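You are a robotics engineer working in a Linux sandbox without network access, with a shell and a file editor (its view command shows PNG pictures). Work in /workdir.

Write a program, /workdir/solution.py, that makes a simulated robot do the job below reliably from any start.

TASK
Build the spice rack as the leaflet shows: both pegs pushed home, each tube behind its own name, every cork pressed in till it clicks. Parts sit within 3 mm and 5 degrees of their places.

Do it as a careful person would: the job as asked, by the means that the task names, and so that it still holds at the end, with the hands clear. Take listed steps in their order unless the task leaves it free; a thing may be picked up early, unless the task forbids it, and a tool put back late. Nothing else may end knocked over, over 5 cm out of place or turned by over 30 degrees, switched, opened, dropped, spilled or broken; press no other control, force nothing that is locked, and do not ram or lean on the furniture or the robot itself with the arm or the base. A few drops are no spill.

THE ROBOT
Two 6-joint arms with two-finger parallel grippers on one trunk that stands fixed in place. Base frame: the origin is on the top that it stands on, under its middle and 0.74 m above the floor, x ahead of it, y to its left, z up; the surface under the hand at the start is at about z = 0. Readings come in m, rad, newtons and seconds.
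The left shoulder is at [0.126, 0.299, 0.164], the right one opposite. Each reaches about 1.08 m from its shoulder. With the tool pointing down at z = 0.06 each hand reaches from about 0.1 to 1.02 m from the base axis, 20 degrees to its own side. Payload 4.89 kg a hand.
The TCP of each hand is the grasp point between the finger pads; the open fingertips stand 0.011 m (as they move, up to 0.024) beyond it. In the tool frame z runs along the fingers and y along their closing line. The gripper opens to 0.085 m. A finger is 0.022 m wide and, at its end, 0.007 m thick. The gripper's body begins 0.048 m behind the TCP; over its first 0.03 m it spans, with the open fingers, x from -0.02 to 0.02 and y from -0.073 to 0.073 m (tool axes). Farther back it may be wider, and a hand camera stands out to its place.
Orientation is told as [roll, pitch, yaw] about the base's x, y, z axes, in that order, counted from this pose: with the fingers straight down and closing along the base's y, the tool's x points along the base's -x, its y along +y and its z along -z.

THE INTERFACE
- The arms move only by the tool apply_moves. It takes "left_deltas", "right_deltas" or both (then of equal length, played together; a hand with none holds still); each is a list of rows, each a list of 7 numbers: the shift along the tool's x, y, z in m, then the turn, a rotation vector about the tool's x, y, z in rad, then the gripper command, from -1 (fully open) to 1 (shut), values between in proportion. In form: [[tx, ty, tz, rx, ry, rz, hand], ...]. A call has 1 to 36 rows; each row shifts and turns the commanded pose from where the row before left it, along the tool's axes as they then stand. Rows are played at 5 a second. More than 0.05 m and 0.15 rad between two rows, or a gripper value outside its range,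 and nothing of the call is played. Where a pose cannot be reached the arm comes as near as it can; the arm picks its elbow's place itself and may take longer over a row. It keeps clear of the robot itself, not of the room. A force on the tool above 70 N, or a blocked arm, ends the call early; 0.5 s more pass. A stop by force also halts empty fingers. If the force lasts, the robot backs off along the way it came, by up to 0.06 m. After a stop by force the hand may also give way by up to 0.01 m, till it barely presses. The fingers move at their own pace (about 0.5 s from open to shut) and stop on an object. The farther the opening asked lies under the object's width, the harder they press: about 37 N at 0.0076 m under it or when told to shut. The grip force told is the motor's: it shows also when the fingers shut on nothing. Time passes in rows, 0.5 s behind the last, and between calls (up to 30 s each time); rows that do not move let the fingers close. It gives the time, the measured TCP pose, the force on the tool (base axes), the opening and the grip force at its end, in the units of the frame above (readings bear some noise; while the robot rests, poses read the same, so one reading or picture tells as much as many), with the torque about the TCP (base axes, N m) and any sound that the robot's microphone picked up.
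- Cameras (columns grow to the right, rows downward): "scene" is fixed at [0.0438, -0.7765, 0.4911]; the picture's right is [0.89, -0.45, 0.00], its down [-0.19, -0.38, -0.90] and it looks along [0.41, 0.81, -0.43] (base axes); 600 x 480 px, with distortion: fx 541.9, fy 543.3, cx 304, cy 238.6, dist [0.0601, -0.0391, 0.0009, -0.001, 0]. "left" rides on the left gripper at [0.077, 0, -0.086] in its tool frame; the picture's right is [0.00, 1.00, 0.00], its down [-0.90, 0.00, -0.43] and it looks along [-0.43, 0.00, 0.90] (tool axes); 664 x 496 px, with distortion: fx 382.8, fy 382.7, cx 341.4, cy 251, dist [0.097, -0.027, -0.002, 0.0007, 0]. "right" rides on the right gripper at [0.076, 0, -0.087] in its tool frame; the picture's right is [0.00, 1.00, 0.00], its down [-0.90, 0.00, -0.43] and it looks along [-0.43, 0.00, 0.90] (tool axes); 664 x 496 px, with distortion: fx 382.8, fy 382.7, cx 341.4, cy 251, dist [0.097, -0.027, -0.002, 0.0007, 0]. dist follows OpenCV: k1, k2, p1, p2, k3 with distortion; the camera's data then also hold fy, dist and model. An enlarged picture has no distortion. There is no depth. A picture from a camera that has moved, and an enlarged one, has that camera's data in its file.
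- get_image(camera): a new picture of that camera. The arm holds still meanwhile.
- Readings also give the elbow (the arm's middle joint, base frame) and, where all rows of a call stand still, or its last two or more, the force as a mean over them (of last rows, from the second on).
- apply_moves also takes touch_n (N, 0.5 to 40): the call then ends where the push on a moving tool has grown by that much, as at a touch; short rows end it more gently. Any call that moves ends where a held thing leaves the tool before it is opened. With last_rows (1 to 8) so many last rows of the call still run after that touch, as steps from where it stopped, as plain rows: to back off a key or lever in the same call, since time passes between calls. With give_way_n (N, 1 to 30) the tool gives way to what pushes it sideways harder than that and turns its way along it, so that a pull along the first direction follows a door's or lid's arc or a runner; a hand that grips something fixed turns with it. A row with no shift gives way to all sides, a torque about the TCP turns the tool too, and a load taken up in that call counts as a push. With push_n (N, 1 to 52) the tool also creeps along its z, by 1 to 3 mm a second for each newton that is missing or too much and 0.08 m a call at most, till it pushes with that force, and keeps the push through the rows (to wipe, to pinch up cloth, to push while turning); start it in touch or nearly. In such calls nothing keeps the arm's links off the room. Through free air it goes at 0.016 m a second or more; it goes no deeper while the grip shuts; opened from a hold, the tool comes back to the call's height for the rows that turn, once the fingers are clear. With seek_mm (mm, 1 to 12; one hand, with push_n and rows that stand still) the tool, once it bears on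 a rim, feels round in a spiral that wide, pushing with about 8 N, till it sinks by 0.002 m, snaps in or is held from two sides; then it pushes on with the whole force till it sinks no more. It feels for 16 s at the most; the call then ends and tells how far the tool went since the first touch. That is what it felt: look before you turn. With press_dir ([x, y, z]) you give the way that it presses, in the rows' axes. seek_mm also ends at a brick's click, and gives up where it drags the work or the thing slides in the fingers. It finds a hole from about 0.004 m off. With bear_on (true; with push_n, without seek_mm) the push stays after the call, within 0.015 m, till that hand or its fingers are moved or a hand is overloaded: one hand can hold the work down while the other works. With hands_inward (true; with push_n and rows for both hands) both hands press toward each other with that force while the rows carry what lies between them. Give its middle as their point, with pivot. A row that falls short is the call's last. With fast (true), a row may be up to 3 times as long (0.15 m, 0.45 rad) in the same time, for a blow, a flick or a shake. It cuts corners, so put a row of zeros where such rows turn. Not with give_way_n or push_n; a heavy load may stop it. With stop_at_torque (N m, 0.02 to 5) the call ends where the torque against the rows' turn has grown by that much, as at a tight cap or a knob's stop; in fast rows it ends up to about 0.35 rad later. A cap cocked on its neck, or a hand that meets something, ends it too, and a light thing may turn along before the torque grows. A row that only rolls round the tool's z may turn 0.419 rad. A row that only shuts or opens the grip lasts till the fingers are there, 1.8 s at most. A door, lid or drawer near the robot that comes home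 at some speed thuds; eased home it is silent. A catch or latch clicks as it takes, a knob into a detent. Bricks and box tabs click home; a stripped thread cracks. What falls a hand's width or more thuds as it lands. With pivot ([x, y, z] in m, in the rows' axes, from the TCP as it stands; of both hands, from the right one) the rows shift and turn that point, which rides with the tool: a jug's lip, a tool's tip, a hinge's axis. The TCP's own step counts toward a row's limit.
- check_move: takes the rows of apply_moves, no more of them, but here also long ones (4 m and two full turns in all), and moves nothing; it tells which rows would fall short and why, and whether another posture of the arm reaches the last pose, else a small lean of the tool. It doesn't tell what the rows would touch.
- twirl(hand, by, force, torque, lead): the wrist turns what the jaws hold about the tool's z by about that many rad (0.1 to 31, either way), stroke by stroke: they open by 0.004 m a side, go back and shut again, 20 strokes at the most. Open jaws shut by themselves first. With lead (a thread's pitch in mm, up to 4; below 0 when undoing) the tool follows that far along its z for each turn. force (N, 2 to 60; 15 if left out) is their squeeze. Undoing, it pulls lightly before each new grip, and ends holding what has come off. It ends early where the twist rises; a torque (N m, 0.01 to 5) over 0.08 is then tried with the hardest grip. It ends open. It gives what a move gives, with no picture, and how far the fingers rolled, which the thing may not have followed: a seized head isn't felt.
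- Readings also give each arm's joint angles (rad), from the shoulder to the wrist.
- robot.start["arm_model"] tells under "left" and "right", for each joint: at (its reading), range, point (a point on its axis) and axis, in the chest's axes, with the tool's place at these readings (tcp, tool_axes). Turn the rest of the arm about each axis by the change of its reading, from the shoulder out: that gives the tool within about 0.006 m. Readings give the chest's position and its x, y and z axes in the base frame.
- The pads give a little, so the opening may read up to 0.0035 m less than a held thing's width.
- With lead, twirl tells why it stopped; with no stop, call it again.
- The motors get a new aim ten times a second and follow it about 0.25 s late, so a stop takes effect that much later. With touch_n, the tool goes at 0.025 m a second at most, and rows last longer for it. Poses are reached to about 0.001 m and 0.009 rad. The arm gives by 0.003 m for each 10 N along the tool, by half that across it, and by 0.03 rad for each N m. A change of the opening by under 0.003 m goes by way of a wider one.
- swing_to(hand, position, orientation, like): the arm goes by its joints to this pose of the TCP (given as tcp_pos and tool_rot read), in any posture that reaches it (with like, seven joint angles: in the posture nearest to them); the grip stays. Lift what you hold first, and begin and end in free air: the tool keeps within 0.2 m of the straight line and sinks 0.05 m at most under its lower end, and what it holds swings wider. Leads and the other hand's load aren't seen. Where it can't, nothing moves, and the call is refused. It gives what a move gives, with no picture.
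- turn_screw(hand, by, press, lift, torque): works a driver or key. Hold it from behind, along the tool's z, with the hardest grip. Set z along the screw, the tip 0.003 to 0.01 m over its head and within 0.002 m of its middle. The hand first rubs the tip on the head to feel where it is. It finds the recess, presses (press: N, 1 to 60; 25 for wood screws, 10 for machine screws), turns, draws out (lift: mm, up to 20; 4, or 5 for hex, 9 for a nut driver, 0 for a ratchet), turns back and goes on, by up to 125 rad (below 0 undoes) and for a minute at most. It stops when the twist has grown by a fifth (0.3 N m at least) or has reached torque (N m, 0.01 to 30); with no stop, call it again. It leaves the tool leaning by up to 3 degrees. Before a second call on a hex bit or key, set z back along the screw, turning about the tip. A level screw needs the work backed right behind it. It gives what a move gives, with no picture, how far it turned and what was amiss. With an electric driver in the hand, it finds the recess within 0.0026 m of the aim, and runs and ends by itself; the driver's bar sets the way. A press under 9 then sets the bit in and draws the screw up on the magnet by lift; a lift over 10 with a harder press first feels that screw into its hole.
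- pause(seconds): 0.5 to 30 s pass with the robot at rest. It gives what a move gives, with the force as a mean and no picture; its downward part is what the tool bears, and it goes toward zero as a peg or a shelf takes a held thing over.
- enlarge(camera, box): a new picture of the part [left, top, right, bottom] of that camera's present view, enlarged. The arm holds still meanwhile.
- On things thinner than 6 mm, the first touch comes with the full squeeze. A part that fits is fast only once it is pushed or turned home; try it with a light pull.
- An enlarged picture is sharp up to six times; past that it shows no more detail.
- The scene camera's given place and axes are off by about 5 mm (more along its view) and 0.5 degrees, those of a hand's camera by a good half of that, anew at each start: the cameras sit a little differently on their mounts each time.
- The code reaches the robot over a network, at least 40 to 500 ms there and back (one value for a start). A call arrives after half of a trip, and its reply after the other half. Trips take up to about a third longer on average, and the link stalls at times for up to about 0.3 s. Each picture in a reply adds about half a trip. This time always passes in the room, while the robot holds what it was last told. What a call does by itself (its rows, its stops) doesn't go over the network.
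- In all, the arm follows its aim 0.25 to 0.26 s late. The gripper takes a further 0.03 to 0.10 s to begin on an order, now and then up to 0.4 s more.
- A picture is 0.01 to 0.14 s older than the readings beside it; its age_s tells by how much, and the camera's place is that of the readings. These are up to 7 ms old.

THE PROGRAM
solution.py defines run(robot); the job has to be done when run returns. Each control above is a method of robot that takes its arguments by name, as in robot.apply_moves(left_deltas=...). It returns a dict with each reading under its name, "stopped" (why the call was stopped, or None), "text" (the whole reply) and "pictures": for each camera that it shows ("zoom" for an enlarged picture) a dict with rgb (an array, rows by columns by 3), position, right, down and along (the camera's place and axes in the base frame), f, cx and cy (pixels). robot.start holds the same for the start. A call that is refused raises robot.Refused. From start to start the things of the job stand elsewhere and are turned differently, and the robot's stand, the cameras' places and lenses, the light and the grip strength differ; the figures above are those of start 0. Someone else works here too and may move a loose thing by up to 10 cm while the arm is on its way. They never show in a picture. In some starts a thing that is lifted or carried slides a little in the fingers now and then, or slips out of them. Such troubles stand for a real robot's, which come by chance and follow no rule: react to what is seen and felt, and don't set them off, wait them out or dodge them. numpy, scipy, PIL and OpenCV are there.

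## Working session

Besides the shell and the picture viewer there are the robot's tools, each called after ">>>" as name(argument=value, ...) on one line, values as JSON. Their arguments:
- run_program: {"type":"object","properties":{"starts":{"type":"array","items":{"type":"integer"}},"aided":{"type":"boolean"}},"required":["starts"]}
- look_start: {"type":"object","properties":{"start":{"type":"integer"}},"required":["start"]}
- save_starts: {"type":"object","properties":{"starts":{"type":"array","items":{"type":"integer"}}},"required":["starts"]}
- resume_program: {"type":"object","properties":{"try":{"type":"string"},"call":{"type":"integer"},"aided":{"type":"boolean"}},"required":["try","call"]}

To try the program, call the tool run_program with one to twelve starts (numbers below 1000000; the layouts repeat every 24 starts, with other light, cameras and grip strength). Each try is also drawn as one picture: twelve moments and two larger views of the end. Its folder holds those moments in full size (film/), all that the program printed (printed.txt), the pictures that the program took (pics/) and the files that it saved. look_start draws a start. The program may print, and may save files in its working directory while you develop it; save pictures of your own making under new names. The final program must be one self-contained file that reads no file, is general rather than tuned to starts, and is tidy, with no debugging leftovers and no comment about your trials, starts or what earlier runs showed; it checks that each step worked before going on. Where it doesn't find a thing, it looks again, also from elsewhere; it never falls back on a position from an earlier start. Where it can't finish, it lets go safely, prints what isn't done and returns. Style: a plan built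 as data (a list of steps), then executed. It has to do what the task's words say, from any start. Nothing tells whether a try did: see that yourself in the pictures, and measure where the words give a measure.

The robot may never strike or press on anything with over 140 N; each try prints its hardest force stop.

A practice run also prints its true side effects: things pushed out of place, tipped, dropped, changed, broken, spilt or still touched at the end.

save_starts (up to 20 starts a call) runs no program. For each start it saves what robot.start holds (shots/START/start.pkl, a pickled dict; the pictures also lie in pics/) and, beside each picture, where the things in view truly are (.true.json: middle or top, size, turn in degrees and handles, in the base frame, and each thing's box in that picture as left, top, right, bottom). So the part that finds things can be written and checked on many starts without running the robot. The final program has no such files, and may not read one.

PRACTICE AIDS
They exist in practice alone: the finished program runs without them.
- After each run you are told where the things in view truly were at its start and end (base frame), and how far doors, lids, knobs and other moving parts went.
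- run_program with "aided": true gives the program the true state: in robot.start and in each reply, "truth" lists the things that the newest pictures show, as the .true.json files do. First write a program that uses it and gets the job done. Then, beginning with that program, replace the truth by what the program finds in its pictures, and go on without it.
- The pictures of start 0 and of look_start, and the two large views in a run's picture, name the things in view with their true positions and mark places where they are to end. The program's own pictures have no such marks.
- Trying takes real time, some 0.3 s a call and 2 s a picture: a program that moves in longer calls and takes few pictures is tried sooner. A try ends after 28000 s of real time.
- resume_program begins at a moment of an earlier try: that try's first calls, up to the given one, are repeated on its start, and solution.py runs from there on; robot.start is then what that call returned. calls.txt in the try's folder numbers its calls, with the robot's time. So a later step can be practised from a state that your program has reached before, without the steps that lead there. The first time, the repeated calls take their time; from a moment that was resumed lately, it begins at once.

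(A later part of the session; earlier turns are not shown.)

```bash
cd /workdir && cat src/a_geom.py src/b_world.py
```

```text
"""Builds the spice rack of the leaflet with two arms and their hand cameras.

The table is surveyed, the hand cameras are calibrated on the plinth, and then the steps of
PLAN are carried out. Each step measures its part anew, plans its moves against a model of
the table, and is checked by touch and by sight before the next one begins.
Lengths are in metres; a pose is a 4 x 4 matrix in the base frame.
"""
import re
from collections import Counter
from contextlib import suppress
from dataclasses import dataclass, field, replace
from functools import cache, cached_property
from itertools import product

import cv2
import numpy as np
from scipy.ndimage import gaussian_filter1d
from scipy.optimize import linear_sum_assignment
from scipy.spatial.distance import cdist
from scipy.spatial.transform import Rotation

MM = 0.001
HANDS = ("right", "left")


class Trouble(Exception):
    """A step did not go as meant; it may be tried again."""


class NoWay(Trouble):
    """An arm has no way to a pose, and has not moved."""


# ---------------------------------------------------------------- poses

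def pose(position=(0, 0, 0), rotation=None):
    T = np.eye(4)
    T[:3, 3] = position
    if rotation is not None:
        T[:3, :3] = rotation
    return T


def turn(vector):
    return Rotation.from_rotvec(vector).as_matrix()


def flat(x=0.0, y=0.0, z=0.0, yaw=0.0):
    return pose((x, y, z), turn((0, 0, yaw)))


def nudged(T, step):
    """T shifted by step[:3] and turned about its own origin by step[3:], in base axes."""
    return pose(T[:3, 3] + step[:3], turn(step[3:]) @ T[:3, :3])


def shifted(T, shift):
    return pose(T[:3, 3] + shift, T[:3, :3])


def raised(T, height):
    return shifted(T, (0, 0, height))


def difference(A, B):
    """The step that nudges pose B into pose A."""
    return np.r_[A[:3, 3] - B[:3, 3], Rotation.from_matrix(A[:3, :3] @ B[:3, :3].T).as_rotvec()]


def place(T, points):
    return np.asarray(points) @ T[:3, :3].T + T[:3, 3]


def heading(T):
    return np.arctan2(T[1, 0], T[0, 0])


def norm(v):
    return np.linalg.norm(v, axis=-1)


inv = np.linalg.inv
UP = np.array([0.0, 0.0, 1.0])
DOWN = pose(rotation=np.diag([-1.0, 1.0, -1.0]))


# ---------------------------------------------------------------- the robot's own shape

SHOULDER = np.array([0.06, -0.42, 0.164])
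MIRROR = {"right": np.ones(3), "left": np.array([1.0, -1.0, 1.0])}
JOINT_LOW = np.array([-2.9, -1.6, 0.3, -1.1, 0.5, -2.98])
JOINT_HIGH = np.array([2.9, 1.9, 2.8, 4.7, 2.65, 2.98])
PARKED = np.array([1.4, -0.15, 0.6, 0.45, np.pi / 2, 1.4])
OPEN = 0.085


def forward(hand, q):
    """Tool poses for rows of joint angles, and the links as (from, to, radius, spheres)."""
    q1, q2, q3, q4, q5, q6 = np.atleast_2d(q).T[:, :, None]
    out = np.hstack([np.cos(q1), np.sin(q1), 0 * q1])
    side = np.cross(UP, out)
    upper = np.sin(q2) * out + np.cos(q2) * UP
    fore = np.sin(q2 + q3) * out + np.cos(q2 + q3) * UP
    wrist = np.cos(q2 + q3 - q4) * out - np.sin(q2 + q3 - q4) * UP
    z = np.cross(side, wrist) * np.sin(q5) + side * np.cos(q5)
    x = -wrist * np.cos(q6) - np.cross(z, wrist) * np.sin(q6)
    base = SHOULDER + 0 * out
    elbow = base + 0.425 * upper + 0.007 * side
    first = elbow + 0.392 * fore
    second = first + 0.127 * side
    third = second + 0.1 * wrist
    links = [(base + 0.038 * side, base + 0.158 * side, 0.062, 4),
             (base + 0.138 * side + 0.05 * upper, base + 0.138 * side + 0.4 * upper, 0.052, 9),
             (elbow + 0.02 * side, elbow + 0.14 * side, 0.056, 4),
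             (elbow + 0.04 * fore, first, 0.041, 10),
             (first - 0.02 * side, second, 0.042, 5),
             (second + 0.04 * wrist, third + 0.01 * wrist, 0.042, 3),
             (third - 0.02 * z, third + 0.06 * z, 0.042, 3)]
    m = MIRROR[hand]
    T = np.tile(np.eye(4), (len(q1), 1, 1))
    T[:, :3, :3] = np.stack([x, np.cross(z, x), z], axis=2) * m * m[:, None]
    T[:, :3, 3] = (third + 0.242 * z) * m
    return T, [(a * m, b * m, radius, count) for a, b, radius, count in links]


def inverse(hand, poses):
    """Joint angles, elbow up, for tool poses; a row is NaN where the arm does not reach."""
    T, m = np.reshape(poses, (-1, 4, 4)), MIRROR[hand]
    x, z = T[:, :3, 0] * m, T[:, :3, 2] * m
    d = T[:, :3, 3] * m - 0.242 * z - SHOULDER
    with np.errstate(invalid="ignore"):
        q1 = np.arctan2(d[:, 1], d[:, 0]) - np.arcsin(0.134 / np.hypot(d[:, 0], d[:, 1]))
        out = np.stack([np.cos(q1), np.sin(q1), 0 * q1], axis=1)
        pitch = np.arctan2(-(z * out).sum(1), -z[:, 2])
        wrist = np.cos(pitch)[:, None] * out - np.sin(pitch)[:, None] * UP
        d = d - 0.1 * wrist
        far, high = (d * out).sum(1), d[:, 2]
        q3 = np.arccos((far ** 2 + high ** 2 - 0.425 ** 2 - 0.392 ** 2) / (2 * 0.425 * 0.392))
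        q2 = np.arctan2(far, high) - np.arctan2(0.392 * np.sin(q3), 0.425 + 0.392 * np.cos(q3))
        q5 = np.arccos((z * np.cross(UP, out)).sum(1))
    q6 = np.arctan2(-(x * np.cross(z, wrist)).sum(1), -(x * wrist).sum(1))
    return np.stack([q1, q2, q3, q2 + q3 - pitch, q5, q6], axis=1)


def fingertip(gap):
    """How far the fingertips stand beyond the TCP at this opening."""
    return 0.024 - 0.0572 * (1 - np.sqrt(1 - ((gap / 2 - 0.005) / 0.0572) ** 2))


def gripper_spheres(gap):
    """Rows of x, y, z and radius in the tool frame: body, camera and fingers."""
    half, tip = gap / 2 / MM, fingertip(gap) / MM
    balls = [(0, 0, -150, 42), (0, 0, -120, 43), (0, 0, -88, 41), (-38, 0, -100, 24),
             (50, 0, -118, 24), (81, 0, -98, 32)]
    for s in (-1, 1):
        balls += [(0, s * 48, -72, 22), (0, s * (34 + half / 2), -52, 18)]
        for x in (-7, 0, 7):
            balls += [(x, s * (half + 4), tip - back, 4.3) for back in (4, 11, 18, 25)]
        for x in (-6, 6):
            balls += [(x, s * (half + 8), tip - 33, 8), (x, s * (half + 17), tip - 49, 13)]
    return np.array(balls) * MM


def arm_spheres(hand, q, riders):
    """Centres (poses, spheres, 3) and radii of the arm's links, then of what rides on the tool."""
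    T, links = forward(hand, q)
    centres = [np.linspace(a, b, count, axis=1) for a, b, _, count in links]
    radii = [np.full(count, radius) for _, _, radius, count in links]
    centres.append(np.einsum("nij,kj->nki", T[:, :3, :3], riders[:, :3]) + T[:, None, :3, 3])
    return np.concatenate(centres, axis=1), np.concatenate(radii + [riders[:, 3]])


def column(start, end, radius, count):
    return np.c_[np.linspace(start, end, count), np.full(count, radius)]


UPPER_ARM, FOREARM, WRIST, LINKS = 13, 17, 27, 38
TRUNK = np.vstack([column((0, 0, 0.08), (-0.13, 0, 0.9), 0.026, 30),
                   column((-0.07, 0, 0.05), (0.02, 0, 0.05), 0.05, 4),
                   column((0, 0, 0.01), (-0.12, 0, 0.93), 0.055, 2)])
FEET = {hand: column((0.06, -0.42 * m[1], 0.02), (0.06, -0.42 * m[1], 0.185), 0.064, 6)
        for hand, m in MIRROR.items()}


# ---------------------------------------------------------------- the things on the table

def solid(centre, half, radius=0.0):
    """An upright box in mm, grown sideways by radius: a cylinder if it has no width."""
    return np.r_[centre, half, radius] * MM


def segment(a, b):
    """Rows of point and direction along a straight edge given in mm."""
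    a, b = np.array(a, float), np.array(b, float)
    length = norm(b - a)
    count = int(np.clip(length / 2.5, 3, 50))
    along = np.tile((b - a) / length, (count, 1))
    return np.c_[(a + along * np.linspace(1.5, length - 1.5, count)[:, None]) * MM, along]


def rectangle(centre, half):
    """The edges of a rectangle whose half size is 0 along one axis."""
    u, v = np.diag(half)[np.nonzero(half)]
    corners = np.array(centre) + [-u - v, u - v, u + v, v - u]
    return np.vstack([segment(corners[i - 1], corners[i]) for i in range(4)])


def circle(centre, radius):
    angle = np.linspace(0, 2 * np.pi, 24, endpoint=False)
    out = np.c_[np.cos(angle), np.sin(angle), 0 * angle]
    return np.c_[(centre + radius * out) * MM, np.cross(UP, out)]


POCKETS = np.arange(-120, 121, 40)
ROW, ENDS = 10.5, (-158, 158)
PATCHES = [((x, -14.5, 24), (17.2, 6.5, 0)) for x in POCKETS]
LABEL_RIMS = [(z, 12.6) for z in (23, 59.2, 97.7, 108.2)]
SOLIDS = {
    "plinth": [solid((0, 0, 12), (180, 42.5, 12))],
    "rail": [solid((0, 0, 7), (180, 22, 7))],
    "upright": [solid((0, 0, 7), (9, 15, 7)), solid((0, 0, 40), (9, 22, 26)),
                solid((0, 0, 81.5), (9, 12, 15.5)), solid((0, 0, 99), (6.35, 9.25, 2))],
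    "peg": [solid((0, -20, 0), (7.9, 11.8, 7.7)), solid((0, 9.9, 0), (4, 18.1, 4))],
    "tube": [solid((0, 0, 66.5), (0, 0, 63), 12.5)],
    "cork": [solid((0, 0, 18.4), (0, 0, 6.4), 12.85), solid((0, 0, 7.5), (0, 0, 4.5), 9.5)],
    "holder": [solid((0, 0, 14), (104.5, 52, 14))],
    "block": [solid((0, 0, 11), (65, 35, 11))],
    "leaflet": [solid((0, 150, -0.5), (210, 150, 0.5))],
}
MARKS = {
    "plinth": [rectangle(*patch) for patch in PATCHES] + [circle((x, ROW, 24), 13.25) for x in POCKETS],
    "rail": [circle((x, 0, 14), 13.45) for x in POCKETS] + [rectangle((x, 0, 14), (9.6, 12.5, 0)) for x in ENDS],
    "upright": [rectangle((0, y, 84.5), (4.5, 0, 4.5)) for y in (-12, 12)],
    "peg": [rectangle((0, 32, 0), (2, 0, 2))] + [segment((4 * x, 28, 4), (2 * x, 32, 2)) for x in (-1, 1)],
    "tube": [circle((0, 0, z), r) for z, r in ((3.5, 12.4), *LABEL_RIMS, (129.8, 11.8))],
    "cork": [circle((0, 0, z), r) for z, r in ((0, 7.8), (12, 12.85), (24.8, 12.7))],
    "block": [rectangle((x, 0, 22), (10, 16, 0)) for x in (-35, 35)],
}
ROUND = ("tube", "cork")  # their rims are rounded, and are given as marks
LOAD_SPHERES = {
    "rail": np.vstack([column((-168, y, 7), (168, y, 7), 14, 18) for y in (-11, 11)]) * MM,
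    "upright": np.vstack([column((0, y, 10), (0, y, 60), 14, 4) for y in (-11, 11)]) * MM,
    "peg": column((0, -24, 0), (0, 26, 0), 10, 5) * MM,
    "tube": column((0, 0, 10), (0, 0, 100), 14, 7) * MM,
    "cork": column((0, 0, 10), (0, 0, 16), 14, 2) * MM,
}


@dataclass(eq=False)
class Thing:
    kind: str
    T: np.ndarray
    name: str = ""
    built: bool = False
    failures: Counter = field(default_factory=Counter)  # by hand
    way_out: np.ndarray = field(default_factory=lambda: 0.03 * UP)  # the shift that takes it off its place

    @property
    def middle(self):
        return place(self.T, np.mean(SOLIDS[self.kind], axis=0)[:3])


@cache
def fixed_edges(kind):
    """The edges of a kind's solids, but for those where two solids join, and its marks."""
    rows = list(MARKS.get(kind, []))
    for s in [] if kind in ROUND else SOLIDS[kind]:
        centre, half = s[:3] / MM, s[3:6] / MM
        ends = [centre - half * UP, centre + half * UP]
        corners = half * [(1, 1, 0), (1, -1, 0), (-1, 1, 0), (-1, -1, 0)]
        edges = np.vstack([rectangle(end, half * [1, 1, 0]) for end in ends]
                          + [segment(ends[0] + c, ends[1] + c) for c in corners if half[2] > 2])
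        rows.append(edges[distance_from([o for o in SOLIDS[kind] if o is not s], edges[:, :3]) > 0.1 * MM])
    return np.vstack(rows)


def outline(kind, eye):
    """Rows of point and direction along all edges of a kind, as seen from eye in its frame."""
    rows = [fixed_edges(kind)]
    for _, _, z, _, _, half, radius in np.array(SOLIDS[kind]) / MM:
        if 0 < radius < norm(eye[:2]) / MM:
            for side in (-1, 1):
                angle = np.arctan2(eye[1], eye[0]) + side * np.arccos(radius * MM / norm(eye[:2]))
                x, y = radius * np.cos(angle), radius * np.sin(angle)
                rows.append(segment((x, y, z - half), (x, y, z + half)))
    return np.vstack(rows)


def distance_from(solids, points):
    nearest = np.full(points.shape[:-1], 1.0)
    for s in solids:
        d = np.abs(points - s[:3]) - s[3:6]
        aside = np.hypot(np.maximum(d[..., 0], 0), np.maximum(d[..., 1], 0)) - s[6]
        nearest = np.minimum(nearest, np.hypot(np.maximum(aside, 0), np.maximum(d[..., 2], 0)))
    return nearest


def distance_to(things, points):
    """Distance from each point to the nearest of the things."""
    nearest = np.full(points.shape[:-1], 1.0)
    for thing in things:
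        local = (points - thing.T[:3, 3]) @ thing.T[:3, :3]
        nearest = np.minimum(nearest, distance_from(SOLIDS[thing.kind], local))
    return nearest


def sphere_gaps(centres, radii, others):
    d = cdist(centres.reshape(-1, 3), others[:, :3]) - others[:, 3]
    return d.min(axis=1).reshape(centres.shape[:-1]) - radii


WALL_MARGIN = np.array([0.05, 0.01])  # a window frame and sill stand out of the front wall


class Table:
    """What is known to stand on the table, and how much room it leaves an arm."""

    def __init__(self):
        self.things = []
        self.last_seen = None  # where a thing that is missed now was last
        self.low, self.high = np.array([0.02, -0.6]), np.array([0.74, 0.59])

    def all(self, kind):
        return [t for t in self.things if t.kind == kind]

    def named(self, name):
        return next((t for t in self.things if t.name == name), None)

    def parts_for(self, step):
        """The part that has the step's name, or else the nameless ones of its kind."""
        parts = self.all(step.kind)
        return [t for t in parts if t.name == step.name] or [t for t in parts if not t.name]

    @property
    def anchor(self):
        """The part of the rack by which its place is best measured."""
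        return self.named("rail") or self.named("plinth")

    def move_rack(self, part, T):
        """Moves all that is built as one body, so that this part of it comes to pose T."""
        change = T @ inv(part.T)
        for thing in self.things:
            if thing.built:
                thing.T = change @ thing.T

    def forget(self, thing):
        self.things.remove(thing)
        self.last_seen = thing.middle

    def room(self, hand, q, riders, other_arm, ignore=()):
        """Per pose and sphere: the distance to the things, and the room to spare to the robot."""
        lawful = ((q > JOINT_LOW) & (q < JOINT_HIGH)).all(axis=1)
        centres, radii = arm_spheres(hand, np.where(lawful[:, None], q, PARKED), riders)
        things = distance_to([t for t in self.things if t not in ignore], centres)
        walls = (self.high - WALL_MARGIN - centres[..., :2]).min(axis=2)
        things = np.minimum(np.minimum(things, walls), centres[..., 2]) - radii
        robot = np.minimum(sphere_gaps(centres, radii, TRUNK) - 0.005,
                           sphere_gaps(centres, radii, other_arm) - 0.024)
        own = norm(centres[:, WRIST:, None] - centres[:, None, :UPPER_ARM]) - radii[:UPPER_ARM]
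        own = np.minimum(own.min(axis=2), sphere_gaps(centres[:, WRIST:], 0, FEET[hand]))
        robot[:, WRIST:] = np.minimum(robot[:, WRIST:], own - radii[WRIST:] - 0.028)
        robot[~lawful] = -1.0
        return things, robot
```

```bash
cd /workdir && cat src/c1_edges.py src/c2_search.py
```

```text
# ---------------------------------------------------------------- pictures and edge fitting

def grain_of(tone):
    """Cosine and sine of twice the angle of the edge's normal at each pixel; 0 off edges."""
    smooth = cv2.GaussianBlur(tone, (0, 0), 1.0)
    slope = np.gradient(smooth, axis=1) + 1j * np.gradient(smooth, axis=0)
    grain = (slope ** 2).sum(axis=2) / ((np.abs(slope) ** 2).sum(axis=2) + 0.02 ** 2)
    return np.dstack([grain.real, grain.imag]).astype(np.float32)


class View:
    """One picture of a hand camera, with what is needed to compare a model with it."""

    def __init__(self, picture, arm, robot_spheres):
        self.arm, self.lens = arm, picture
        self.given = pose(picture["position"], np.c_[picture["right"], picture["down"], picture["along"]])
        self.rgb = picture["rgb"].astype(np.float32)
        self.size = np.array(self.rgb.shape[1::-1])
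        red, green, blue = np.moveaxis(np.log(self.rgb + 12), 2, 0)
        self.tone = np.dstack([(red + green + blue) / 3, red - blue, green - (red + blue) / 2])
        self.grain = grain_of(self.tone)
        self.robot_depth = self.depth_of(robot_spheres)

    @property
    def T(self):
        return self.given @ pose(self.arm.mount[:3], turn(self.arm.mount[3:]))

    @property
    def eye(self):
        return self.T[:3, 3]

    @cached_property
    def table_tone(self):
        points = np.mgrid[0.05:0.7:0.01, -0.48:0.58:0.01, 0:1].reshape(3, -1).T
        return np.median(sample(self.tone, self.project(points[self.shows(points)])), axis=0)

    def depth_of(self, spheres):
        """Distance to the nearest sphere along the ray of every fourth pixel."""
        lens = self.lens
        matrix = np.array([[lens["f"], 0, lens["cx"]], [0, lens["fy"], lens["cy"]], [0, 0, 1]])
        pixels = np.dstack(np.meshgrid(*(np.arange(2.0, n + 2, 4) for n in self.size)))
        rays = cv2.undistortPoints(pixels.reshape(-1, 1, 2), matrix, np.array(lens["dist"]))[:, 0]
        rays = np.c_[rays, np.ones(len(rays))]
        rays /= norm(rays)[:, None]
        depth = np.full(len(rays), 9.0)
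        for centre, radius in zip(place(inv(self.given), spheres[:, :3]), spheres[:, 3]):
            if norm(centre) > radius + 0.02:
                along = rays @ centre
                hit = (along > 0) & (centre @ centre - along ** 2 < radius ** 2)
                depth[hit] = np.minimum(depth[hit], along[hit])
        return cv2.erode(depth.reshape(pixels.shape[:2]), np.ones((3, 3)))

    def project(self, points):
        lens, T = self.lens, self.T
        d = (points - T[:3, 3]) @ T[:3, :3]
        x, y = (np.clip(d[..., i] / np.maximum(d[..., 2], 1e-6), -1.4, 1.4) for i in (0, 1))
        k1, k2, p1, p2, k3 = lens["dist"]
        r2 = np.minimum(x * x + y * y, 1.5)
        scale = 1 + r2 * (k1 + r2 * (k2 + r2 * k3))
        return np.stack([lens["f"] * (x * scale + 2 * p1 * x * y + p2 * (r2 + 2 * x * x)) + lens["cx"],
                         lens["fy"] * (y * scale + p1 * (r2 + 2 * y * y) + 2 * p2 * x * y) + lens["cy"]], -1)

    def shows(self, points):
        """Which points are in the picture and not behind the robot."""
        uv = self.project(points)
        u, v = np.moveaxis(np.clip(uv, 0, self.size - 1).astype(int) // 4, -1, 0)
        framed = ((uv > 5) & (uv < self.size - 6)).all(axis=-1)
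        return framed & (norm(points - self.eye) < self.robot_depth[v, u])

    def pixels_per_metre(self, point):
        return self.lens["f"] / norm(point - self.eye)


def sample(image, uv):
    rows = uv.reshape(len(uv), -1, 2).astype(np.float32)
    found = cv2.remap(image, rows, None, cv2.INTER_LINEAR)
    return found.reshape(uv.shape[:-1] + image.shape[2:])


def hidden(things, eye, points):
    """Which points lie behind one of the things."""
    blocked = np.zeros(len(points), bool)
    for thing in things:
        start = place(inv(thing.T), eye)
        ray = place(inv(thing.T), points) - start + 1e-9
        for s in SOLIDS[thing.kind]:
            o, half = start - s[:3], s[3:6] + [s[6], s[6], 0] - 0.3 * MM
            a, b = (-half - o) / ray, (half - o) / ray
            near, far = np.minimum(a, b).max(axis=1), np.maximum(a, b).min(axis=1)
            if s[6]:
                speed = (ray[:, :2] ** 2).sum(axis=1)
                middle = -ray[:, :2] @ o[:2] / speed
                chord = np.sqrt(np.maximum(middle ** 2 - (o[:2] @ o[:2] - half[0] ** 2) / speed, 0))
                near, far = np.maximum(near, middle - chord), np.minimum(far, middle + chord)
            blocked |= (near < far) & (near < 1) & (far > 0)
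    return blocked


def visible_edges(thing, view, around):
    """The thing's edge points (own frame) that the view shows, their pixels and normals."""
    edges = outline(thing.kind, place(inv(thing.T), view.eye))
    points = place(thing.T, edges[:, :3])
    keep = view.shows(points)
    keep[keep] = ~hidden([t for t in around if t is not thing] + [thing], view.eye, points[keep])
    uv = view.project(points[keep])
    along = view.project(place(thing.T, edges[keep, :3] + 0.1 * MM * edges[keep, 3:])) - uv
    return edges[keep, :3], uv, along[:, ::-1] * [1, -1] / (norm(along)[:, None] + 1e-12)


def agreement(grain, uv, normals):
    """From -1 to 1: how well edges at these pixels run as the normals say."""
    doubled = np.c_[normals[:, 0] ** 2 - normals[:, 1] ** 2, 2 * normals[:, 0] * normals[:, 1]]
    return (sample(grain, uv) * doubled).sum(axis=-1)


def support(thing, views, around):
    """How well the views bear the thing out; about 0 where there is nothing."""
    marks = [np.zeros(8)]
    for view in views:
        _, uv, normals = visible_edges(thing, view, around)
        if len(uv):
            marks.append(agreement(view.grain, uv, normals))
    return float(np.concatenate(marks).mean())


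def sweep(thing, views, freedom, around):
    """Moves the thing to the best pose on a grid over the first three rows of its freedom."""
    sights = [(view, *visible_edges(thing, view, around)) for view in views]
    sights = [sight for sight in sights if len(sight[1]) > 8]
    if not sights:
        return
    grain = max(1.2 * MM, 1.4 / max(sight[0].pixels_per_metre(thing.middle) for sight in sights))
    arms = outline(thing.kind, UP)[:, :3] @ thing.T[:3, :3].T
    reach = [norm(row[:3] + np.cross(row[3:], arms)).max() for row in freedom[:3]]
    axes = [np.linspace(-1, 1, 2 * min(int(r / grain), 12) + 1) * (r > grain) for r in reach]
    grid = np.stack(np.meshgrid(*axes), axis=-1).reshape(-1, len(axes))
    steps = grid @ freedom[:3]
    turns = turn(steps[:, 3:]) @ thing.T[:3, :3]
    total, count = 0, 0
    for view, local, _, normals in sights:
        some = slice(None, None, len(local) * len(sights) // 400 + 1)
        points = np.einsum("nij,kj->nki", turns, local[some]) + (thing.T[:3, 3] + steps[:, :3])[:, None]
        blurred = cv2.GaussianBlur(view.grain, (0, 0), 0.6 * grain * view.pixels_per_metre(thing.middle))
        total = total + agreement(blurred, view.project(points), normals[some]).sum(axis=1)
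        count += points.shape[1]
    thing.T = nudged(thing.T, steps[np.argmax(total / count - 0.02 * (grid ** 2).sum(axis=1))])


@dataclass
class Matches:
    """Edge points of a thing (own frame), and the pixels at which a view shows those edges."""
    thing: Thing
    view: View
    points: np.ndarray
    pixels: np.ndarray
    normals: np.ndarray  # metres per pixel
    weights: np.ndarray

    def misses(self):
        return ((self.view.project(place(self.thing.T, self.points)) - self.pixels) * self.normals).sum(axis=1)


def matches(thing, view, around, reach):
    """For each visible edge point, the nearest clear edge along its normal in the picture."""
    local, uv, normals = visible_edges(thing, view, around)
    if len(uv) < 8:
        return []
    scale = view.pixels_per_metre(thing.middle)
    reach = max(1.5, reach * scale)
    offsets = np.arange(-reach - 2, reach + 2.01, 0.25)
    aside = normals[:, None, None, ::-1] * [1, -1] * np.linspace(-1.5, 1.5, 4)[:, None]
    colours = sample(view.rgb, uv[:, None, None] + normals[:, None, None] * offsets[:, None, None] + aside)
    colours = colours.mean(axis=2)
    slope = 4 * norm(gaussian_filter1d(colours, 3, axis=1, order=1)) / (colours.mean(axis=(1, 2))[:, None] + 20)
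    peak = (slope > np.roll(slope, 1, axis=1)) & (slope >= np.roll(slope, -1, axis=1))
    peak &= np.abs(offsets) <= reach
    best = np.argmax(np.sqrt(slope) * peak * np.exp(-0.8 * (offsets / reach) ** 2), axis=1)
    strength = (slope * peak)[np.arange(len(best)), best]
    good = strength > 0.02
    pixels = uv + normals * offsets[best, None]
    return [Matches(thing, view, local[good], pixels[good], normals[good] / scale, np.minimum(strength[good] / 0.12, 1))]


def least_squares(found, apply, size, tolerance):
    """Calls apply(x) with the x (prior: within 1) that lays the edges on their matches."""
    x = np.zeros(size)

    def misses(x):
        apply(x)
        return np.concatenate([match.misses() for match in found])

    for _ in range(4 if found else 0):
        miss = misses(x)
        slope = np.array([misses(x + 1e-3 * e) - miss for e in np.eye(size)]) / 1e-3
        weight = np.concatenate([match.weights for match in found]) / (1 + (miss / tolerance) ** 2) / MM ** 2
        x = x - np.linalg.solve(slope * weight @ slope.T + np.eye(size), slope * weight @ miss + x)
    apply(x)


def fit(thing, views, freedom, around=()):
    """Moves the thing, within the rows of its freedom, onto its edges; returns its support."""
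    around = [t for t in around if norm(t.middle - thing.middle) < 0.4]
    sweep(thing, views, freedom, around)
    for reach in (2 * MM, 1.2 * MM, 0.8 * MM):
        found, start = [match for view in views for match in matches(thing, view, around, reach)], thing.T
        least_squares(found, lambda x: setattr(thing, "T", nudged(start, x @ freedom)), len(freedom), reach / 3)
    return support(thing, views, around)


def sliding(distance, angle):
    """The freedom of a thing that lies on the table."""
    return np.diag([distance, distance, 0, 0, 0, angle])[[0, 1, 5]]


def calibrate(arm, plinth, views):
    """Finds how the arm's camera sits, and the plinth with it, from views all round the plinth."""
    found, spread = [], np.repeat([5 * MM, 0.01], 3)
    for view in views:
        seen = Thing("plinth", plinth.T)
        if fit(seen, [view], sliding(0.014, 0.04)) > FOUND:
            found += [replace(match, thing=plinth) for match in matches(seen, view, [], 1.5 * MM)]
    for reach in (6 * MM, 1.5 * MM, 0.8 * MM):
        start, mount = plinth.T, arm.mount

        def apply(x):
            plinth.T, arm.mount = nudged(start, x[:3] @ sliding(0.02, 0.05)), mount + x[3:] * spread

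        least_squares(found, apply, 9, reach / 3)
        found = [match for view in views for match in matches(plinth, view, [], 1.2 * MM)]
    return sum(support(plinth, [view], []) > 0.65 for view in views) >= 3


# ---------------------------------------------------------------- searching the table

FOUND = 0.45
CELL = 2.5 * MM


def tipped(height, x=0.0, y=0.0):
    return pose((0, 0, height * MM), turn(np.radians((x, y, 0))))


# Ways to rest on the table: the pose, the range of its turn, and the heights at which it is sought.
RESTS = {
    "plinth": [(tipped(0), (0, 360), (24,))],
    "leaflet": [(tipped(4, x=60), (-120, -60), (4,))],
    "holder": [(tipped(0), (0, 180), (26,))],
    "rail": [(tipped(0), (0, 180), (12,))],
    "block": [(tipped(0), (0, 180), (20,))],
    "upright": [(tipped(0), (0, 180), (45, 85)), (tipped(22, x=90), (0, 360), (30,)),
                (tipped(9, y=90), (0, 360), (16,))],
    "peg": [(tipped(8), (0, 360), (11,))],
    "cork": [(tipped(0), (0, 1), (22,)), (tipped(25, x=180), (0, 1), (10,)), (tipped(13, x=90), (0, 360), (15,))],
    "tube": [(tipped(0), (0, 1), (40, 100)), (tipped(12.6, x=90), (0, 360), (15,))],
}
GREY = ("plinth", "leaflet")
SLOTS = [(27 * i, 29 if i % 2 == 0 else -29) for i in range(-3, 4)]


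def silhouette(view, things):
    mask = np.zeros(view.rgb.shape[:2], np.uint8)
    corners = np.array([(x, y, z) for x in (-1, 1) for y in (-1, 1) for z in (-1, 1)])
    for thing in things:
        for s in SOLIDS[thing.kind]:
            points = s[:3] + corners * (s[3:6] + MM)
            if s[6]:
                points = (points[:2, None] + circle((0, 0, 0), s[6] / MM)[:, :3]).reshape(-1, 3)
            points = np.linspace(points[:, None], points[None, ::len(points) // 8], 5).reshape(-1, 3)
            cv2.fillConvexPoly(mask, cv2.convexHull(view.project(place(thing.T, points)).astype(np.int32)), 1)
    return mask


def layer(kind, views, masks, grid):
    """A level cut through all views: how its edges run, or how far it has the kind's colour."""
    lowest, total, count = 1, 0, 0
    for view, mask in zip(views, masks):
        uv = view.project(grid)
        shown = (view.shows(grid) & (sample(mask, uv) == 0))[..., None]
        tone = sample(view.tone, uv) - view.table_tone
        tint = norm(tone)[..., None] if kind == "tube" else tone[..., 1:2]  # wood is redder than the table
        value = grain_of(tone) if kind in GREY else np.clip(tint / 0.35, 0, 1)
        lowest, total, count = np.minimum(lowest, np.where(shown, value, 1)), total + value * shown, count + shown
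    mean = total / np.maximum(count, 1)
    return mean if kind in GREY else (mean + lowest * (count > 0)) / 2


def pattern(kind, T, z, cells):
    """What the layer at height z holds around a thing of this kind at pose T."""
    if kind in GREY:
        edges = fixed_edges(kind)
        points, along = place(T, edges[:, :3]), edges[:, 3:] @ T[:3, :3].T
        level = np.abs(points[:, 2] - z) < 2 * MM
        doubled = np.c_[along[:, 0] ** 2 - along[:, 1] ** 2, -2 * along[:, 0] * along[:, 1]]
        kernel = np.zeros((2 * cells + 1, 2 * cells + 1, 2))
        np.add.at(kernel, tuple(np.round(points[level, :2] / CELL).astype(int).T + cells), doubled[level])
        return kernel / level.sum()
    span = np.arange(-cells, cells + 1) * CELL
    away = distance_from(SOLIDS[kind], place(inv(T), np.stack(np.meshgrid(span, span, z, indexing="ij"), -1)))
    inside, rim = away < 1.3 * MM, (away > 3 * MM) & (away < 9 * MM)
    return inside / inside.sum() - rim / rim.sum()


def candidates(kind, views, known, low, high, count):
    """Poses at which the layers look most like the kind."""
    masks = [silhouette(view, known) for view in views]
    xs, ys = (np.arange(a, b, CELL) for a, b in zip(low, high))
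    radius = norm(fixed_edges(kind)[:, :3]).max()
    poses = []
    for rest, (first, last), heights in RESTS[kind]:
        grids = [np.stack(np.meshgrid(xs, ys, z * MM, indexing="ij"), -1)[:, :, 0] for z in heights]
        layers = np.dstack([layer(kind, views, masks, grid) for grid in grids]).astype(np.float32)
        peaks = []
        for yaw in np.arange(np.radians(first), np.radians(last), min(0.26, 8 * MM / radius)):
            kernels = np.dstack([pattern(kind, flat(yaw=yaw) @ rest, z * MM, int(radius / CELL) + 5)
                                 for z in heights])
            score = sum(cv2.filter2D(layers[..., i], -1, kernels[..., i], borderType=cv2.BORDER_CONSTANT)
                        for i in range(layers.shape[2])) / len(heights)
            tops = np.argwhere((score > 0.12) & (score == cv2.dilate(score, np.ones((7, 7)))))
            peaks += [(score[i, j], xs[i], ys[j], yaw) for i, j in tops]
        chosen = []
        for peak in sorted(peaks, reverse=True):
            if len(chosen) < count and not any(np.hypot(peak[1] - p[1], peak[2] - p[2]) < 0.015
                                               and np.cos(peak[3] - p[3]) > 0.7 for p in chosen):
                chosen.append(peak)
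        poses += [flat(x, y, 0, yaw) @ rest for _, x, y, yaw in chosen]
    return poses


def lying_freedom(thing, distance):
    """How a thing on the table may be off: shifted, and turned by a little more at its ends."""
    radius = norm(fixed_edges(thing.kind)[:, :3] @ thing.T[:2, :3].T).max()
    on_end = thing.kind in ROUND and abs(thing.T[2, 2]) > 0.9
    return sliding(distance, 0 if on_end else min(0.45, 1.5 * distance / radius))


def overlaps(thing, others):
    points = np.vstack([place(thing.T, 0.85 * fixed_edges(thing.kind)[:, :3]
                              + 0.15 * place(inv(thing.T), thing.middle)), thing.middle])
    return (distance_to(others, points) == 0).mean() > 0.1


def search(kind, count, views, known, low, high):
    """Up to count things of a kind that lie between low and high and are not among the known."""
    rated = []
    for T in candidates(kind, views, known, low, high, count + 4):
        thing = Thing(kind, T)
        freedom = sliding(0.02, 0.03) if kind == "leaflet" else lying_freedom(thing, 0.008)
        rated.append((fit(thing, views, freedom, known), thing))
    found = []
    for score, thing in sorted(rated, key=lambda pair: -pair[0]):
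        if len(found) < count and score > FOUND and not overlaps(thing, known + found):
            found.append(thing)
    return found


def tubes_in(holder, views, known):
    """The tubes that stand in the holder, whichever way round it is."""
    ways = [[Thing("tube", holder.T @ flat(yaw=yaw) @ flat(x * MM, y * MM, 8 * MM)) for x, y in SLOTS]
            for yaw in (0, np.pi)]
    tubes = max(ways, key=lambda way: sum(support(tube, views, known + way) for tube in way))
    tubes = [tube for tube in tubes if distance_to([t for t in known if t.kind == "tube"], tube.middle) > 0]
    return [tube for tube in tubes if fit(tube, views, sliding(0.003, 0)[:2], known + tubes) > FOUND]


def border(views, known, axis, near, far):
    """Where the table ends along an axis: the first long straight edge from near to far."""
    across = np.arange(0.1, 0.72, 0.01) if axis else np.arange(-0.5, 0.6, 0.015)
    for at in np.arange(near, far, np.sign(far - near) * 2 * MM):
        points = np.insert(np.c_[across, 0 * across], axis, at, axis=1)
        marks = [np.zeros(10)]
        for view in views:
            shown = points[view.shows(points) & ~hidden(known, view.eye, points)]
            if len(shown):
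                uv = view.project(shown)
                along = view.project(shown + MM * np.eye(3)[1 - axis]) - uv
                marks.append(agreement(view.grain, uv, along[:, ::-1] * [1, -1] / norm(along)[:, None]))
        if np.concatenate(marks).mean() > 0.6:
            return at
    return None


def colour(thing, points, normals, views, around):
    """The chroma of the thing's surface at these points, against that of the table."""
    points, normals = place(thing.T, points), normals @ thing.T[:3, :3].T
    tones, weights = [np.zeros((1, 2))], [[1e-6]]
    for view in views:
        facing = ((view.eye - points) * normals).sum(axis=1) / norm(view.eye - points)
        good = (facing > 0.1) & view.shows(points) & ~hidden(around, view.eye, points)
        if good.any():
            uv = view.project(points[good])
            tones.append((sample(view.tone, uv) - view.table_tone)[:, 1:])
            weights.append(facing[good] ** 2 * np.where(sample(view.rgb, uv).max(axis=1) < 245, 1, 0.02))
    chroma = np.average(np.vstack(tones), axis=0, weights=np.concatenate(weights))
    return chroma / (norm(chroma) + 0.15)


def patch_colours(plinth, views, around):
    spots = np.array([(x, y, 0) for x in (-10, 0, 10) for y in (-2, 2)])
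    return np.array([colour(plinth, (centre + spots) * MM, UP + 0 * spots, views, around) for centre, _ in PATCHES])


def tube_colour(tube, views, around):
    rings = np.vstack([circle((0, 0, z), 12.6) for z in (28, 54, 101, 104)])
    return colour(tube, rings[:, :3], np.cross(rings[:, 3:], UP), views, around)
```

```bash
cd /workdir && cat src/d_arm.py src/e_plan.py
```

```text
# ---------------------------------------------------------------- moving an arm

ROWS = 36
GIVE = 0.3 * MM  # how far the arm gives for each newton
MARGINS = (0.025, 0.012, 0.005)
LEVELS = (0.14, 0.2, 0.26, 0.32, 0.38, 0.46)
CAMERA = pose((0.0765, 0, -0.0865), turn((0, -0.445, 0)) @ turn((0, 0, np.pi / 2)))  # in the tool frame
DETOURS = [((x, 0, z), twist) for x, z in ((0, 0), (0.06, 0.03), (-0.06, 0.03), (0.14, 0.06), (-0.14, 0.06))
           for twist in (0, 0.5, -0.5)]


def aimed(eye, target, yaw):
    """The tool pose that has its camera at the eye, looking at the target."""
    along = (target - eye) / norm(target - eye)
    right = np.cross([np.cos(yaw), np.sin(yaw), 0], along)
    right /= norm(right)
    return pose(eye, np.c_[right, np.cross(along, right), along]) @ inv(CAMERA)


def straight(A, B, count):
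    step = difference(B, A)
    return np.array([nudged(A, step * t) for t in np.linspace(0, 1, count + 1)[1:]])


def paced(poses):
    """Rows along a finely sampled leg, starting and ending slowly."""
    steps = np.array([difference(b, a) for a, b in zip(poses, poses[1:])])
    effort = np.maximum(norm(steps[:, :3]) / 0.042, norm(steps[:, 3:]) / 0.125)
    effort = np.r_[0, np.cumsum(effort + 1e-9)]
    count = int(np.ceil(effort[-1])) + 2
    speed = np.minimum(1, 0.35 * np.minimum(np.arange(count) + 1, count - np.arange(count)))
    at = np.interp(np.cumsum(speed) / speed.sum() * effort[-1], effort, np.arange(len(poses)))
    index = np.minimum(at.astype(int), len(steps) - 1)
    return [nudged(poses[i], steps[i] * (a - i)) for i, a in zip(index, at)]


class Arm:
    """One arm with its gripper and camera. Every move starts from the measured pose."""

    def __init__(self, cell, hand):
        self.cell, self.hand = cell, hand
        self.gap = OPEN
        self.load = None
        self.hold = None  # the pose of the load in the tool frame
        self.origin = None  # and the pose at which it was taken
        self.mount = np.zeros(6)  # how the camera sits off its given place
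        self.refused = []  # poses that the robot has said it cannot reach

    def read(self, name):
        return np.array(self.cell.reply[f"{self.hand}_{name}"])

    @property
    def T(self):
        return pose(self.read("tcp_pos"), Rotation.from_euler("xyz", self.read("tool_rot")).as_matrix()) @ DOWN

    @property
    def q(self):
        return inverse(self.hand, self.T)[0]

    @property
    def other(self):
        return next(arm for arm in self.cell.arms if arm is not self)

    @property
    def overlap(self):
        """How far the load reaches in between the fingers."""
        return fingertip(self.read("finger_gap")) - place(self.hold, fixed_edges(self.load.kind)[:, :3])[:, 2].min()

    def riders(self):
        """Spheres of the gripper and its load, in the tool frame, with room for the load to slide."""
        balls = gripper_spheres(self.read("finger_gap"))
        if self.load is None:
            return balls
        load = LOAD_SPHERES[self.load.kind]
        slid = [place(shifted(self.hold, slide * UP), load[:, :3]) for slide in (0, 0.6 * self.overlap)]
        return np.vstack([balls] + [np.c_[centres, load[:, 3]] for centres in slid])

    def spheres(self, q):
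        centres, radii = arm_spheres(self.hand, q, gripper_spheres(self.read("finger_gap")))
        return np.vstack([np.c_[centres[0], radii], FEET[self.hand]])

    def room(self, poses, riders, ignore=(), other_q=PARKED):
        """As Table.room, with the poses that the robot has refused as further obstacles."""
        poses = np.reshape(poses, (-1, 4, 4))
        things, robot = self.cell.table.room(self.hand, inverse(self.hand, poses), riders,
                                             self.other.spheres(other_q), [*ignore, self.load])
        for T in self.refused:
            unlike = norm((poses - T)[:, :3, 3]) + 0.06 * norm((poses - T)[:, :3, :3].reshape(-1, 9))
            robot = np.minimum(robot, unlike[:, None] - 0.015)
        return things, robot

    def crowding(self, moves, riders, ignore=()):
        """For each list of poses, how tight it is there; infinite where the arm cannot go."""
        shape = np.shape(moves)[:2] + (-1,)
        things, robot = (gaps.reshape(shape).min(axis=1) for gaps in self.room(moves, riders, ignore))
        tight = np.exp(-things / 0.006).sum(axis=1) / 20 + np.exp(-np.maximum(robot, 0) / 0.015).sum(axis=1) / 5
        elbow = inverse(self.hand, moves)[:, 2].reshape(shape[:2]).min(axis=1)
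        tight += 3 * np.maximum(0, 1 - elbow)  # an outstretched arm is inexact
        return np.where((things.min(axis=1) > 1.5 * MM) & (robot.min(axis=1) > 2 * MM), tight, np.inf)

    def rows(self, poses):
        """The argument that tells the robot to pass through these poses."""
        steps = [difference(inv(A) @ B, np.eye(4)) for A, B in zip([self.T, *poses], poses)]
        return {self.hand + "_deltas": [[*step.tolist(), 1 - 2 * self.gap / OPEN] for step in steps]}

    def falls_short(self, reply, poses):
        """Tells whether the reply names a pose as out of reach, and remembers that pose."""
        row = re.search(r"(out of reach|fall short)\D*(\d+)", reply["text"])
        if row:
            self.refused.append(poses[int(row[2]) - 1])
        return row is not None

    def play(self, poses, **options):
        """Plays poses as rows and returns why the arm stopped early, or None."""
        for chunk in np.array_split(poses, -(-len(poses) // ROWS)):
            reply = self.cell.call("apply_moves", **self.rows(chunk), **options)
            if self.load and self.read("finger_gap") < 4 * MM:
                lost = self.let_go(0.03)
                self.cell.table.forget(lost)
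                raise Trouble(f"the {lost.kind} slipped out of the fingers")
            if self.falls_short(reply, chunk):
                raise Trouble(f"the {self.hand} arm fell short of a pose")
            if reply["stopped"]:
                return reply["stopped"]
        return None

    def grip(self, gap):
        self.gap = gap
        self.play([self.T])

    def let_go(self, gap):
        thing, self.load = self.load, None
        thing.T = self.T @ self.hold
        self.grip(gap)
        return thing

    def follow(self, poses):
        """A move through free air."""
        stopped = self.play([*poses, poses[-1]])
        if stopped:
            raise Trouble(stopped)

    def glide(self, goal):
        self.follow(paced([self.T, goal]))

    def aim(self, goal):
        """Takes up what error a move to the goal has left."""
        for _ in range(4):
            miss = difference(goal, self.T)
            if norm(miss[:3]) < 0.3 * MM and norm(miss[3:]) < 0.003:
                break
            self.follow([nudged(self.T, 0.7 * miss)])

    def feel(self, goal, force=5, pace=5 * MM):
        """Moves slowly toward the goal, and tells whether a touch ended the move."""
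        step = difference(goal, self.T)
        count = int(max(norm(step[:3]) / pace, norm(step[3:]) / 0.05)) + 1
        return self.play(straight(self.T, goal, count), touch_n=force) is not None

    def route(self, goal):
        """Legs to the goal that keep clear of everything: up, across by the joints, and down."""
        riders, other_q, dice = self.riders(), self.other.q, self.cell.dice
        near, robot = self.room([self.T, goal], riders, other_q=other_q)
        from_robot = np.clip(robot.min(axis=0) - 2 * MM, -0.03, 0)

        def clear(leg, need):
            things, robot = self.room(leg, riders, other_q=other_q)
            return (things >= need).all() and (robot >= from_robot).all()

        def lifts(T, room):
            heights = [0] + [level - T[2, 3] for level in LEVELS if level > T[2, 3] + 0.01]
            legs = [[T, *straight(T, raised(T, height), 12)] for height in heights]
            return [leg for leg in legs if clear(leg, np.minimum(room - 2 * MM, MARGINS[-1]))]

        def across(A, B):
            qa, qb = inverse(self.hand, [A, B])
            count = int(np.nan_to_num(np.abs(qb - qa).max()) / 0.03) + 2
            return forward(self.hand, np.linspace(qa, qb, count))[0]

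        ups, downs = lifts(self.T, near[0]), lifts(goal, near[1])
        for margin in MARGINS:
            need = np.minimum(margin, near.min(axis=0) - 2 * MM)
            if margin > MARGINS[-1]:
                need[WRIST:] = margin
            pairs = list(product(*([leg for leg in legs if clear(leg[-1], need)] for legs in (ups, downs))))
            for up, down in sorted(pairs, key=lambda pair: pair[0][-1][2, 3] ** 2 + pair[1][-1][2, 3] ** 2):
                if clear(across(up[-1], down[-1]), need):
                    return [up, across(up[-1], down[-1]), down[::-1]]
            for _ in range(80 if pairs else 0):
                up, down = pairs[dice.integers(len(pairs))]
                via = flat(*dice.uniform((0.25, -0.3, 0.2, -np.pi), (0.6, 0.3, 0.55, np.pi))) @ DOWN
                legs = [across(up[-1], via), across(via, down[-1])]
                if all(clear(leg, need) for leg in legs):
                    return [up, *legs, down[::-1]]
        raise NoWay(f"no clear way for the {self.hand} arm")

    def travel(self, goal, then=()):
        """Goes to the goal once the robot has confirmed the route, and the poses that are to follow."""
        for _ in range(3):
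            legs = [leg for leg in self.route(goal) if norm(difference(leg[0], leg[-1])) > MM]
            poses = [T for leg in legs for T in paced(leg)] or [goal]
            some = [*poses[::-1][::len(poses) // (ROWS - len(then)) + 1][::-1], *then]
            if not self.falls_short(self.cell.call("check_move", **self.rows(some)), some):
                return self.follow(poses)
        raise NoWay(f"the {self.hand} arm would meet the robot's body")

    def park(self):
        if np.abs(self.q - PARKED).max() > 0.05:
            self.travel(forward(self.hand, PARKED)[0][0])

    def look(self):
        picture = self.cell.call("get_image", camera=self.hand)["pictures"][self.hand]
        return View(picture, self, np.vstack([TRUNK] + [arm.spheres(arm.q) for arm in self.cell.arms]))

    def look_from(self, eye, target, yaw):
        """A view of the target from as near to the eye point and yaw as the arm gets."""
        self.other.park()
        for shift, twist in DETOURS:
            goal = aimed(np.add(eye, shift), target, yaw + twist)
            if np.isfinite(self.crowding([[goal, raised(goal, -0.02)]], self.riders())):
                with suppress(NoWay):
                    self.travel(goal)
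                    return self.look()
        raise NoWay(f"the {self.hand} camera cannot be brought over that place")


# ---------------------------------------------------------------- the plan

@dataclass(frozen=True, eq=False)
class Step:
    """Builds one part in: it is put at a seat that is given in the frame of another part."""
    name: str
    kind: str
    onto: str
    seat: np.ndarray


PLAN = [
    *(Step(f"upright {n}", "upright", "plinth", flat(x * MM, ROW * MM, 10 * MM)) for n, x in enumerate(ENDS, 1)),
    Step("rail", "rail", "plinth", flat(0, ROW * MM, 76 * MM)),
    *(Step(f"peg {n}", "peg", f"upright {n}", flat(0, -14 * MM, 84.5 * MM)) for n in (1, 2)),
    *(Step(f"tube {n}", "tube", "plinth", flat(x * MM, ROW * MM, 14 * MM)) for n, x in enumerate(POCKETS, 1)),
    *(Step(f"cork {n}", "cork", f"tube {n}", flat(0, 0, 118 * MM)) for n in range(1, 8)),
]


@dataclass(frozen=True)
class Handling:
    """How a kind of part is gripped and put in. Lengths are in mm, in the part's frame."""
    grips: list  # point, closing axis, width, and how far the fingertips pass the point
    spins: int  # turns about its z at which it looks the same
    hovers: list  # from its seat to places where the camera sees that seat
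    entry: tuple  # from its seat to where the way in begins
    caught: float  # this near to its seat it stays in when let go
    push: tuple  # where the shut fingertips push it home
    force: float = 6  # newtons, at which the way in ends
    release: float = 0  # how far short of its seat the hand lets go


X, Y = np.eye(3)[:2]
HANDLING = {
    "upright": Handling([((0, 0, 65), X, 18, 14), ((0, 0, 50), Y, 44, 8)], spins=2, hovers=[(0, 0, 60)],
                        entry=(0, 0, 18), caught=7, push=(0, 0, 101)),
    "rail": Handling([((0, 0, 7), Y, 44, 4)], spins=2, hovers=[(0, 70, 70), (0, -90, 70)],
                     entry=(0, 0, 39), caught=20, push=(20, 0, 14)),
    "peg": Handling([((0, -23, 0), X, 16, 5.5), ((0, -23, 0), -X, 16, 5.5)], spins=1,
                    hovers=[(0, 37, 55), (0, 10, 75)], entry=(0, -43, 0), caught=22, push=(0, -43, -4),
                    force=3, release=15),  # a gripped peg would jam if it went all the way
    "tube": Handling([((0, 0, 105), Y, 24.8, 18), ((0, 0, 112), Y, 24.8, 4)], spins=24, hovers=[(0, 0, 120)],
                     entry=(0, 0, 80), caught=4, push=(0, 0, 130), force=10),
    "cork": Handling([((0, 0, 18.5), Y, 26.3, 8), ((0, 0, 13), Y, 26.3, 4)], spins=24, hovers=[(0, 0, 55)],
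                     entry=(0, 0, 16), caught=7, push=(0, 0, 25.5), force=12),
}
LEANS = (0, 8, -8, 15, -15, 30, -30, 45, -45, 90, -90, 135, -135, 180)
STAND_OFF = 0.06


@dataclass(eq=False)
class Seat:
    """Where a thing is to go; entry and hovers are shifts from there, as in Handling."""
    T: np.ndarray
    entry: np.ndarray
    hovers: list

    @property
    def out(self):
        return self.entry / norm(self.entry)


@dataclass(eq=False)
class Grasp:
    """A way to bring a thing to its seat."""
    cost: float
    arm: Arm
    thing: Thing
    hold: np.ndarray  # the thing's pose in the tool frame
    width: float
    opening: float
    spin: np.ndarray  # how the thing is turned in its seat, where it looks the same
    hover: int


@cache
def holds(kind):
    """Holds of a kind as (cost, pose in the tool frame, width, opening), the plainest first."""
    found = []
    for rank, (point, across, width, depth) in enumerate(HANDLING[kind].grips):
        for lean, shallower, slack in product(np.radians(LEANS), (0, 4, 9), (16, 7)):
            if shallower <= 11 * np.sin(abs(lean)) + 2:
                z = turn(lean * across) @ -UP
                tcp = np.array(point) * MM + z * ((depth - shallower) * MM - fingertip(width * MM))
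                cost = 0.7 * rank + min(4 * abs(lean), 3) + shallower / 4 + (slack < 10)
                found.append((cost, inv(pose(tcp, np.c_[np.cross(across, z), across, z])), width * MM,
                              (width + slack) * MM))
    return sorted(found, key=lambda hold: hold[0])


def backed(tool, distance):
    return tool @ pose((0, 0, -distance))


def taking(tool):
    """The poses that the tool passes as it takes a thing at this pose."""
    return [backed(tool, STAND_OFF), backed(tool, STAND_OFF / 2), tool, raised(tool, 0.03), raised(tool, 0.08)]


def seat_of(step, table):
    T, handling = table.named(step.onto).T @ step.seat, HANDLING[step.kind]
    return Seat(T, T[:3, :3] @ handling.entry * MM, np.array(handling.hovers) @ T[:3, :3].T * MM)


def resting_place(T):
    return Seat(T, 0.025 * UP, [0.06 * UP])


def best_grasp(arms, things, seat):
    """The arm, thing and hold that bring one of the things to the seat most easily, or None."""
    kind = things[0].kind
    spins = np.array([flat(yaw=yaw) for yaw in np.linspace(0, 2 * np.pi, HANDLING[kind].spins, endpoint=False)])
    best = None

    def from_above(tools):
        return (tools[:, 2, 2] < -0.6) & (np.abs(tools[:, 2, 1]) < 0.1)

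    for (plain, hold, width, opening), arm in product(holds(kind), arms):
        plain += 0.5 * (np.abs(arm.other.q - PARKED).max() > 0.05)
        fingers, puts = gripper_spheres(opening), seat.T @ spins @ inv(hold)
        if best and plain > best.cost or not from_above(puts).any():
            continue
        putting = np.array([arm.crowding([[T, backed(T, STAND_OFF), shifted(T, seat.entry), shifted(T, hover)]
                                          for T in puts], fingers, things) for hover in seat.hovers])
        putting[:, ~from_above(puts)] = np.inf
        for thing in things if np.isfinite(putting).any() else []:
            takes = thing.T @ spins @ inv(hold)
            if not from_above(takes).any():
                continue
            getting = arm.crowding([taking(T) for T in takes], fingers, [thing])
            getting[~from_above(takes)] = np.inf
            roll, seat_roll = (np.nan_to_num(inverse(arm.hand, tools)[:, 5]) for tools in (takes, puts))
            costs = plain + thing.failures[arm.hand] + getting[:, None] + putting.min(axis=0)
            costs += 0.05 * (np.abs(roll[:, None] - seat_roll) + np.abs(roll[:, None]) + np.abs(seat_roll))
            if kind == "tube":  # its label is to face the way that the plinth's names do
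                costs += 1 - np.eye(len(spins))
            i, j = np.unravel_index(np.argmin(costs), costs.shape)
            if costs[i, j] < (best.cost if best else np.inf):
                best = Grasp(costs[i, j], arm, thing, hold @ inv(spins[i]), width, opening,
                             spins[j] @ inv(spins[i]), int(np.argmin(putting[:, j])))
    return best


def best_push(arms, thing, seat, reach):
    """The arm and tool pose with which shut fingertips push the thing home from that far out."""
    tips = place(seat.T, np.array(HANDLING[thing.kind].push) * MM)
    yaws = heading(seat.T) + np.radians([90, 270] if thing.kind == "peg" else [0, 90, 180, 270])
    tools = [flat(*tips + fingertip(0) * UP, yaw) @ DOWN for yaw in yaws]
    starts = [shifted(tool, reach * seat.out) for tool in tools]
    moves = [[tool, start, backed(start, STAND_OFF)] for tool, start in zip(tools, starts)]
    costs = np.array([arm.crowding(moves, gripper_spheres(0), [thing])
                      + [0.1 * norm(difference(tool, arm.T) * [5, 5, 5, 1, 1, 1]) for tool in tools] for arm in arms])
    i, j = np.unravel_index(np.argmin(costs), costs.shape)
    if np.isinf(costs[i, j]):
        raise Trouble(f"no room to push the {thing.kind} home")
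    return arms[i], tools[j]


def free_places(table, thing):
    """Poses at which the thing could be set down, in a mixed order, the roomy ones first."""
    others = [t for t in table.things if t is not thing]
    spots = np.mgrid[0.24:0.5:0.02, -0.36:0.4:0.02, 0:1].reshape(3, -1).T
    room = np.minimum(distance_to(others, spots), 0.08) - 0.1 * norm(spots - (0.35, -0.05, 0))
    for _ in range(4):
        spot = spots[np.argmax(room)]
        room[norm(spots - spot) < 0.1] = -1
        for (rest, _, _), yaw in product(RESTS[thing.kind], np.radians([0, 90, 180, 270, 45, 135, 225, 315])):
            T = flat(yaw=yaw) @ rest
            T = shifted(T, (spot - Thing(thing.kind, T).middle) * [1, 1, 0])
            if distance_to(others, place(T, fixed_edges(thing.kind)[:, :3])).min() > 0.012:
                yield T


def halfway(arms, table, things, seat):
    """A grasp and a resting place from which a thing that cannot go to its seat directly can."""
    for thing in things:
        for T in free_places(table, thing):
            grasp = best_grasp(arms, [thing], resting_place(T))
            if grasp:
                now, thing.T = thing.T, T @ grasp.spin
                onward, thing.T = best_grasp(arms, [thing], seat), now
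                if onward:
                    return grasp, resting_place(T)
    raise Trouble(f"no way to grip the {things[0].kind} and bring it to its seat")
```

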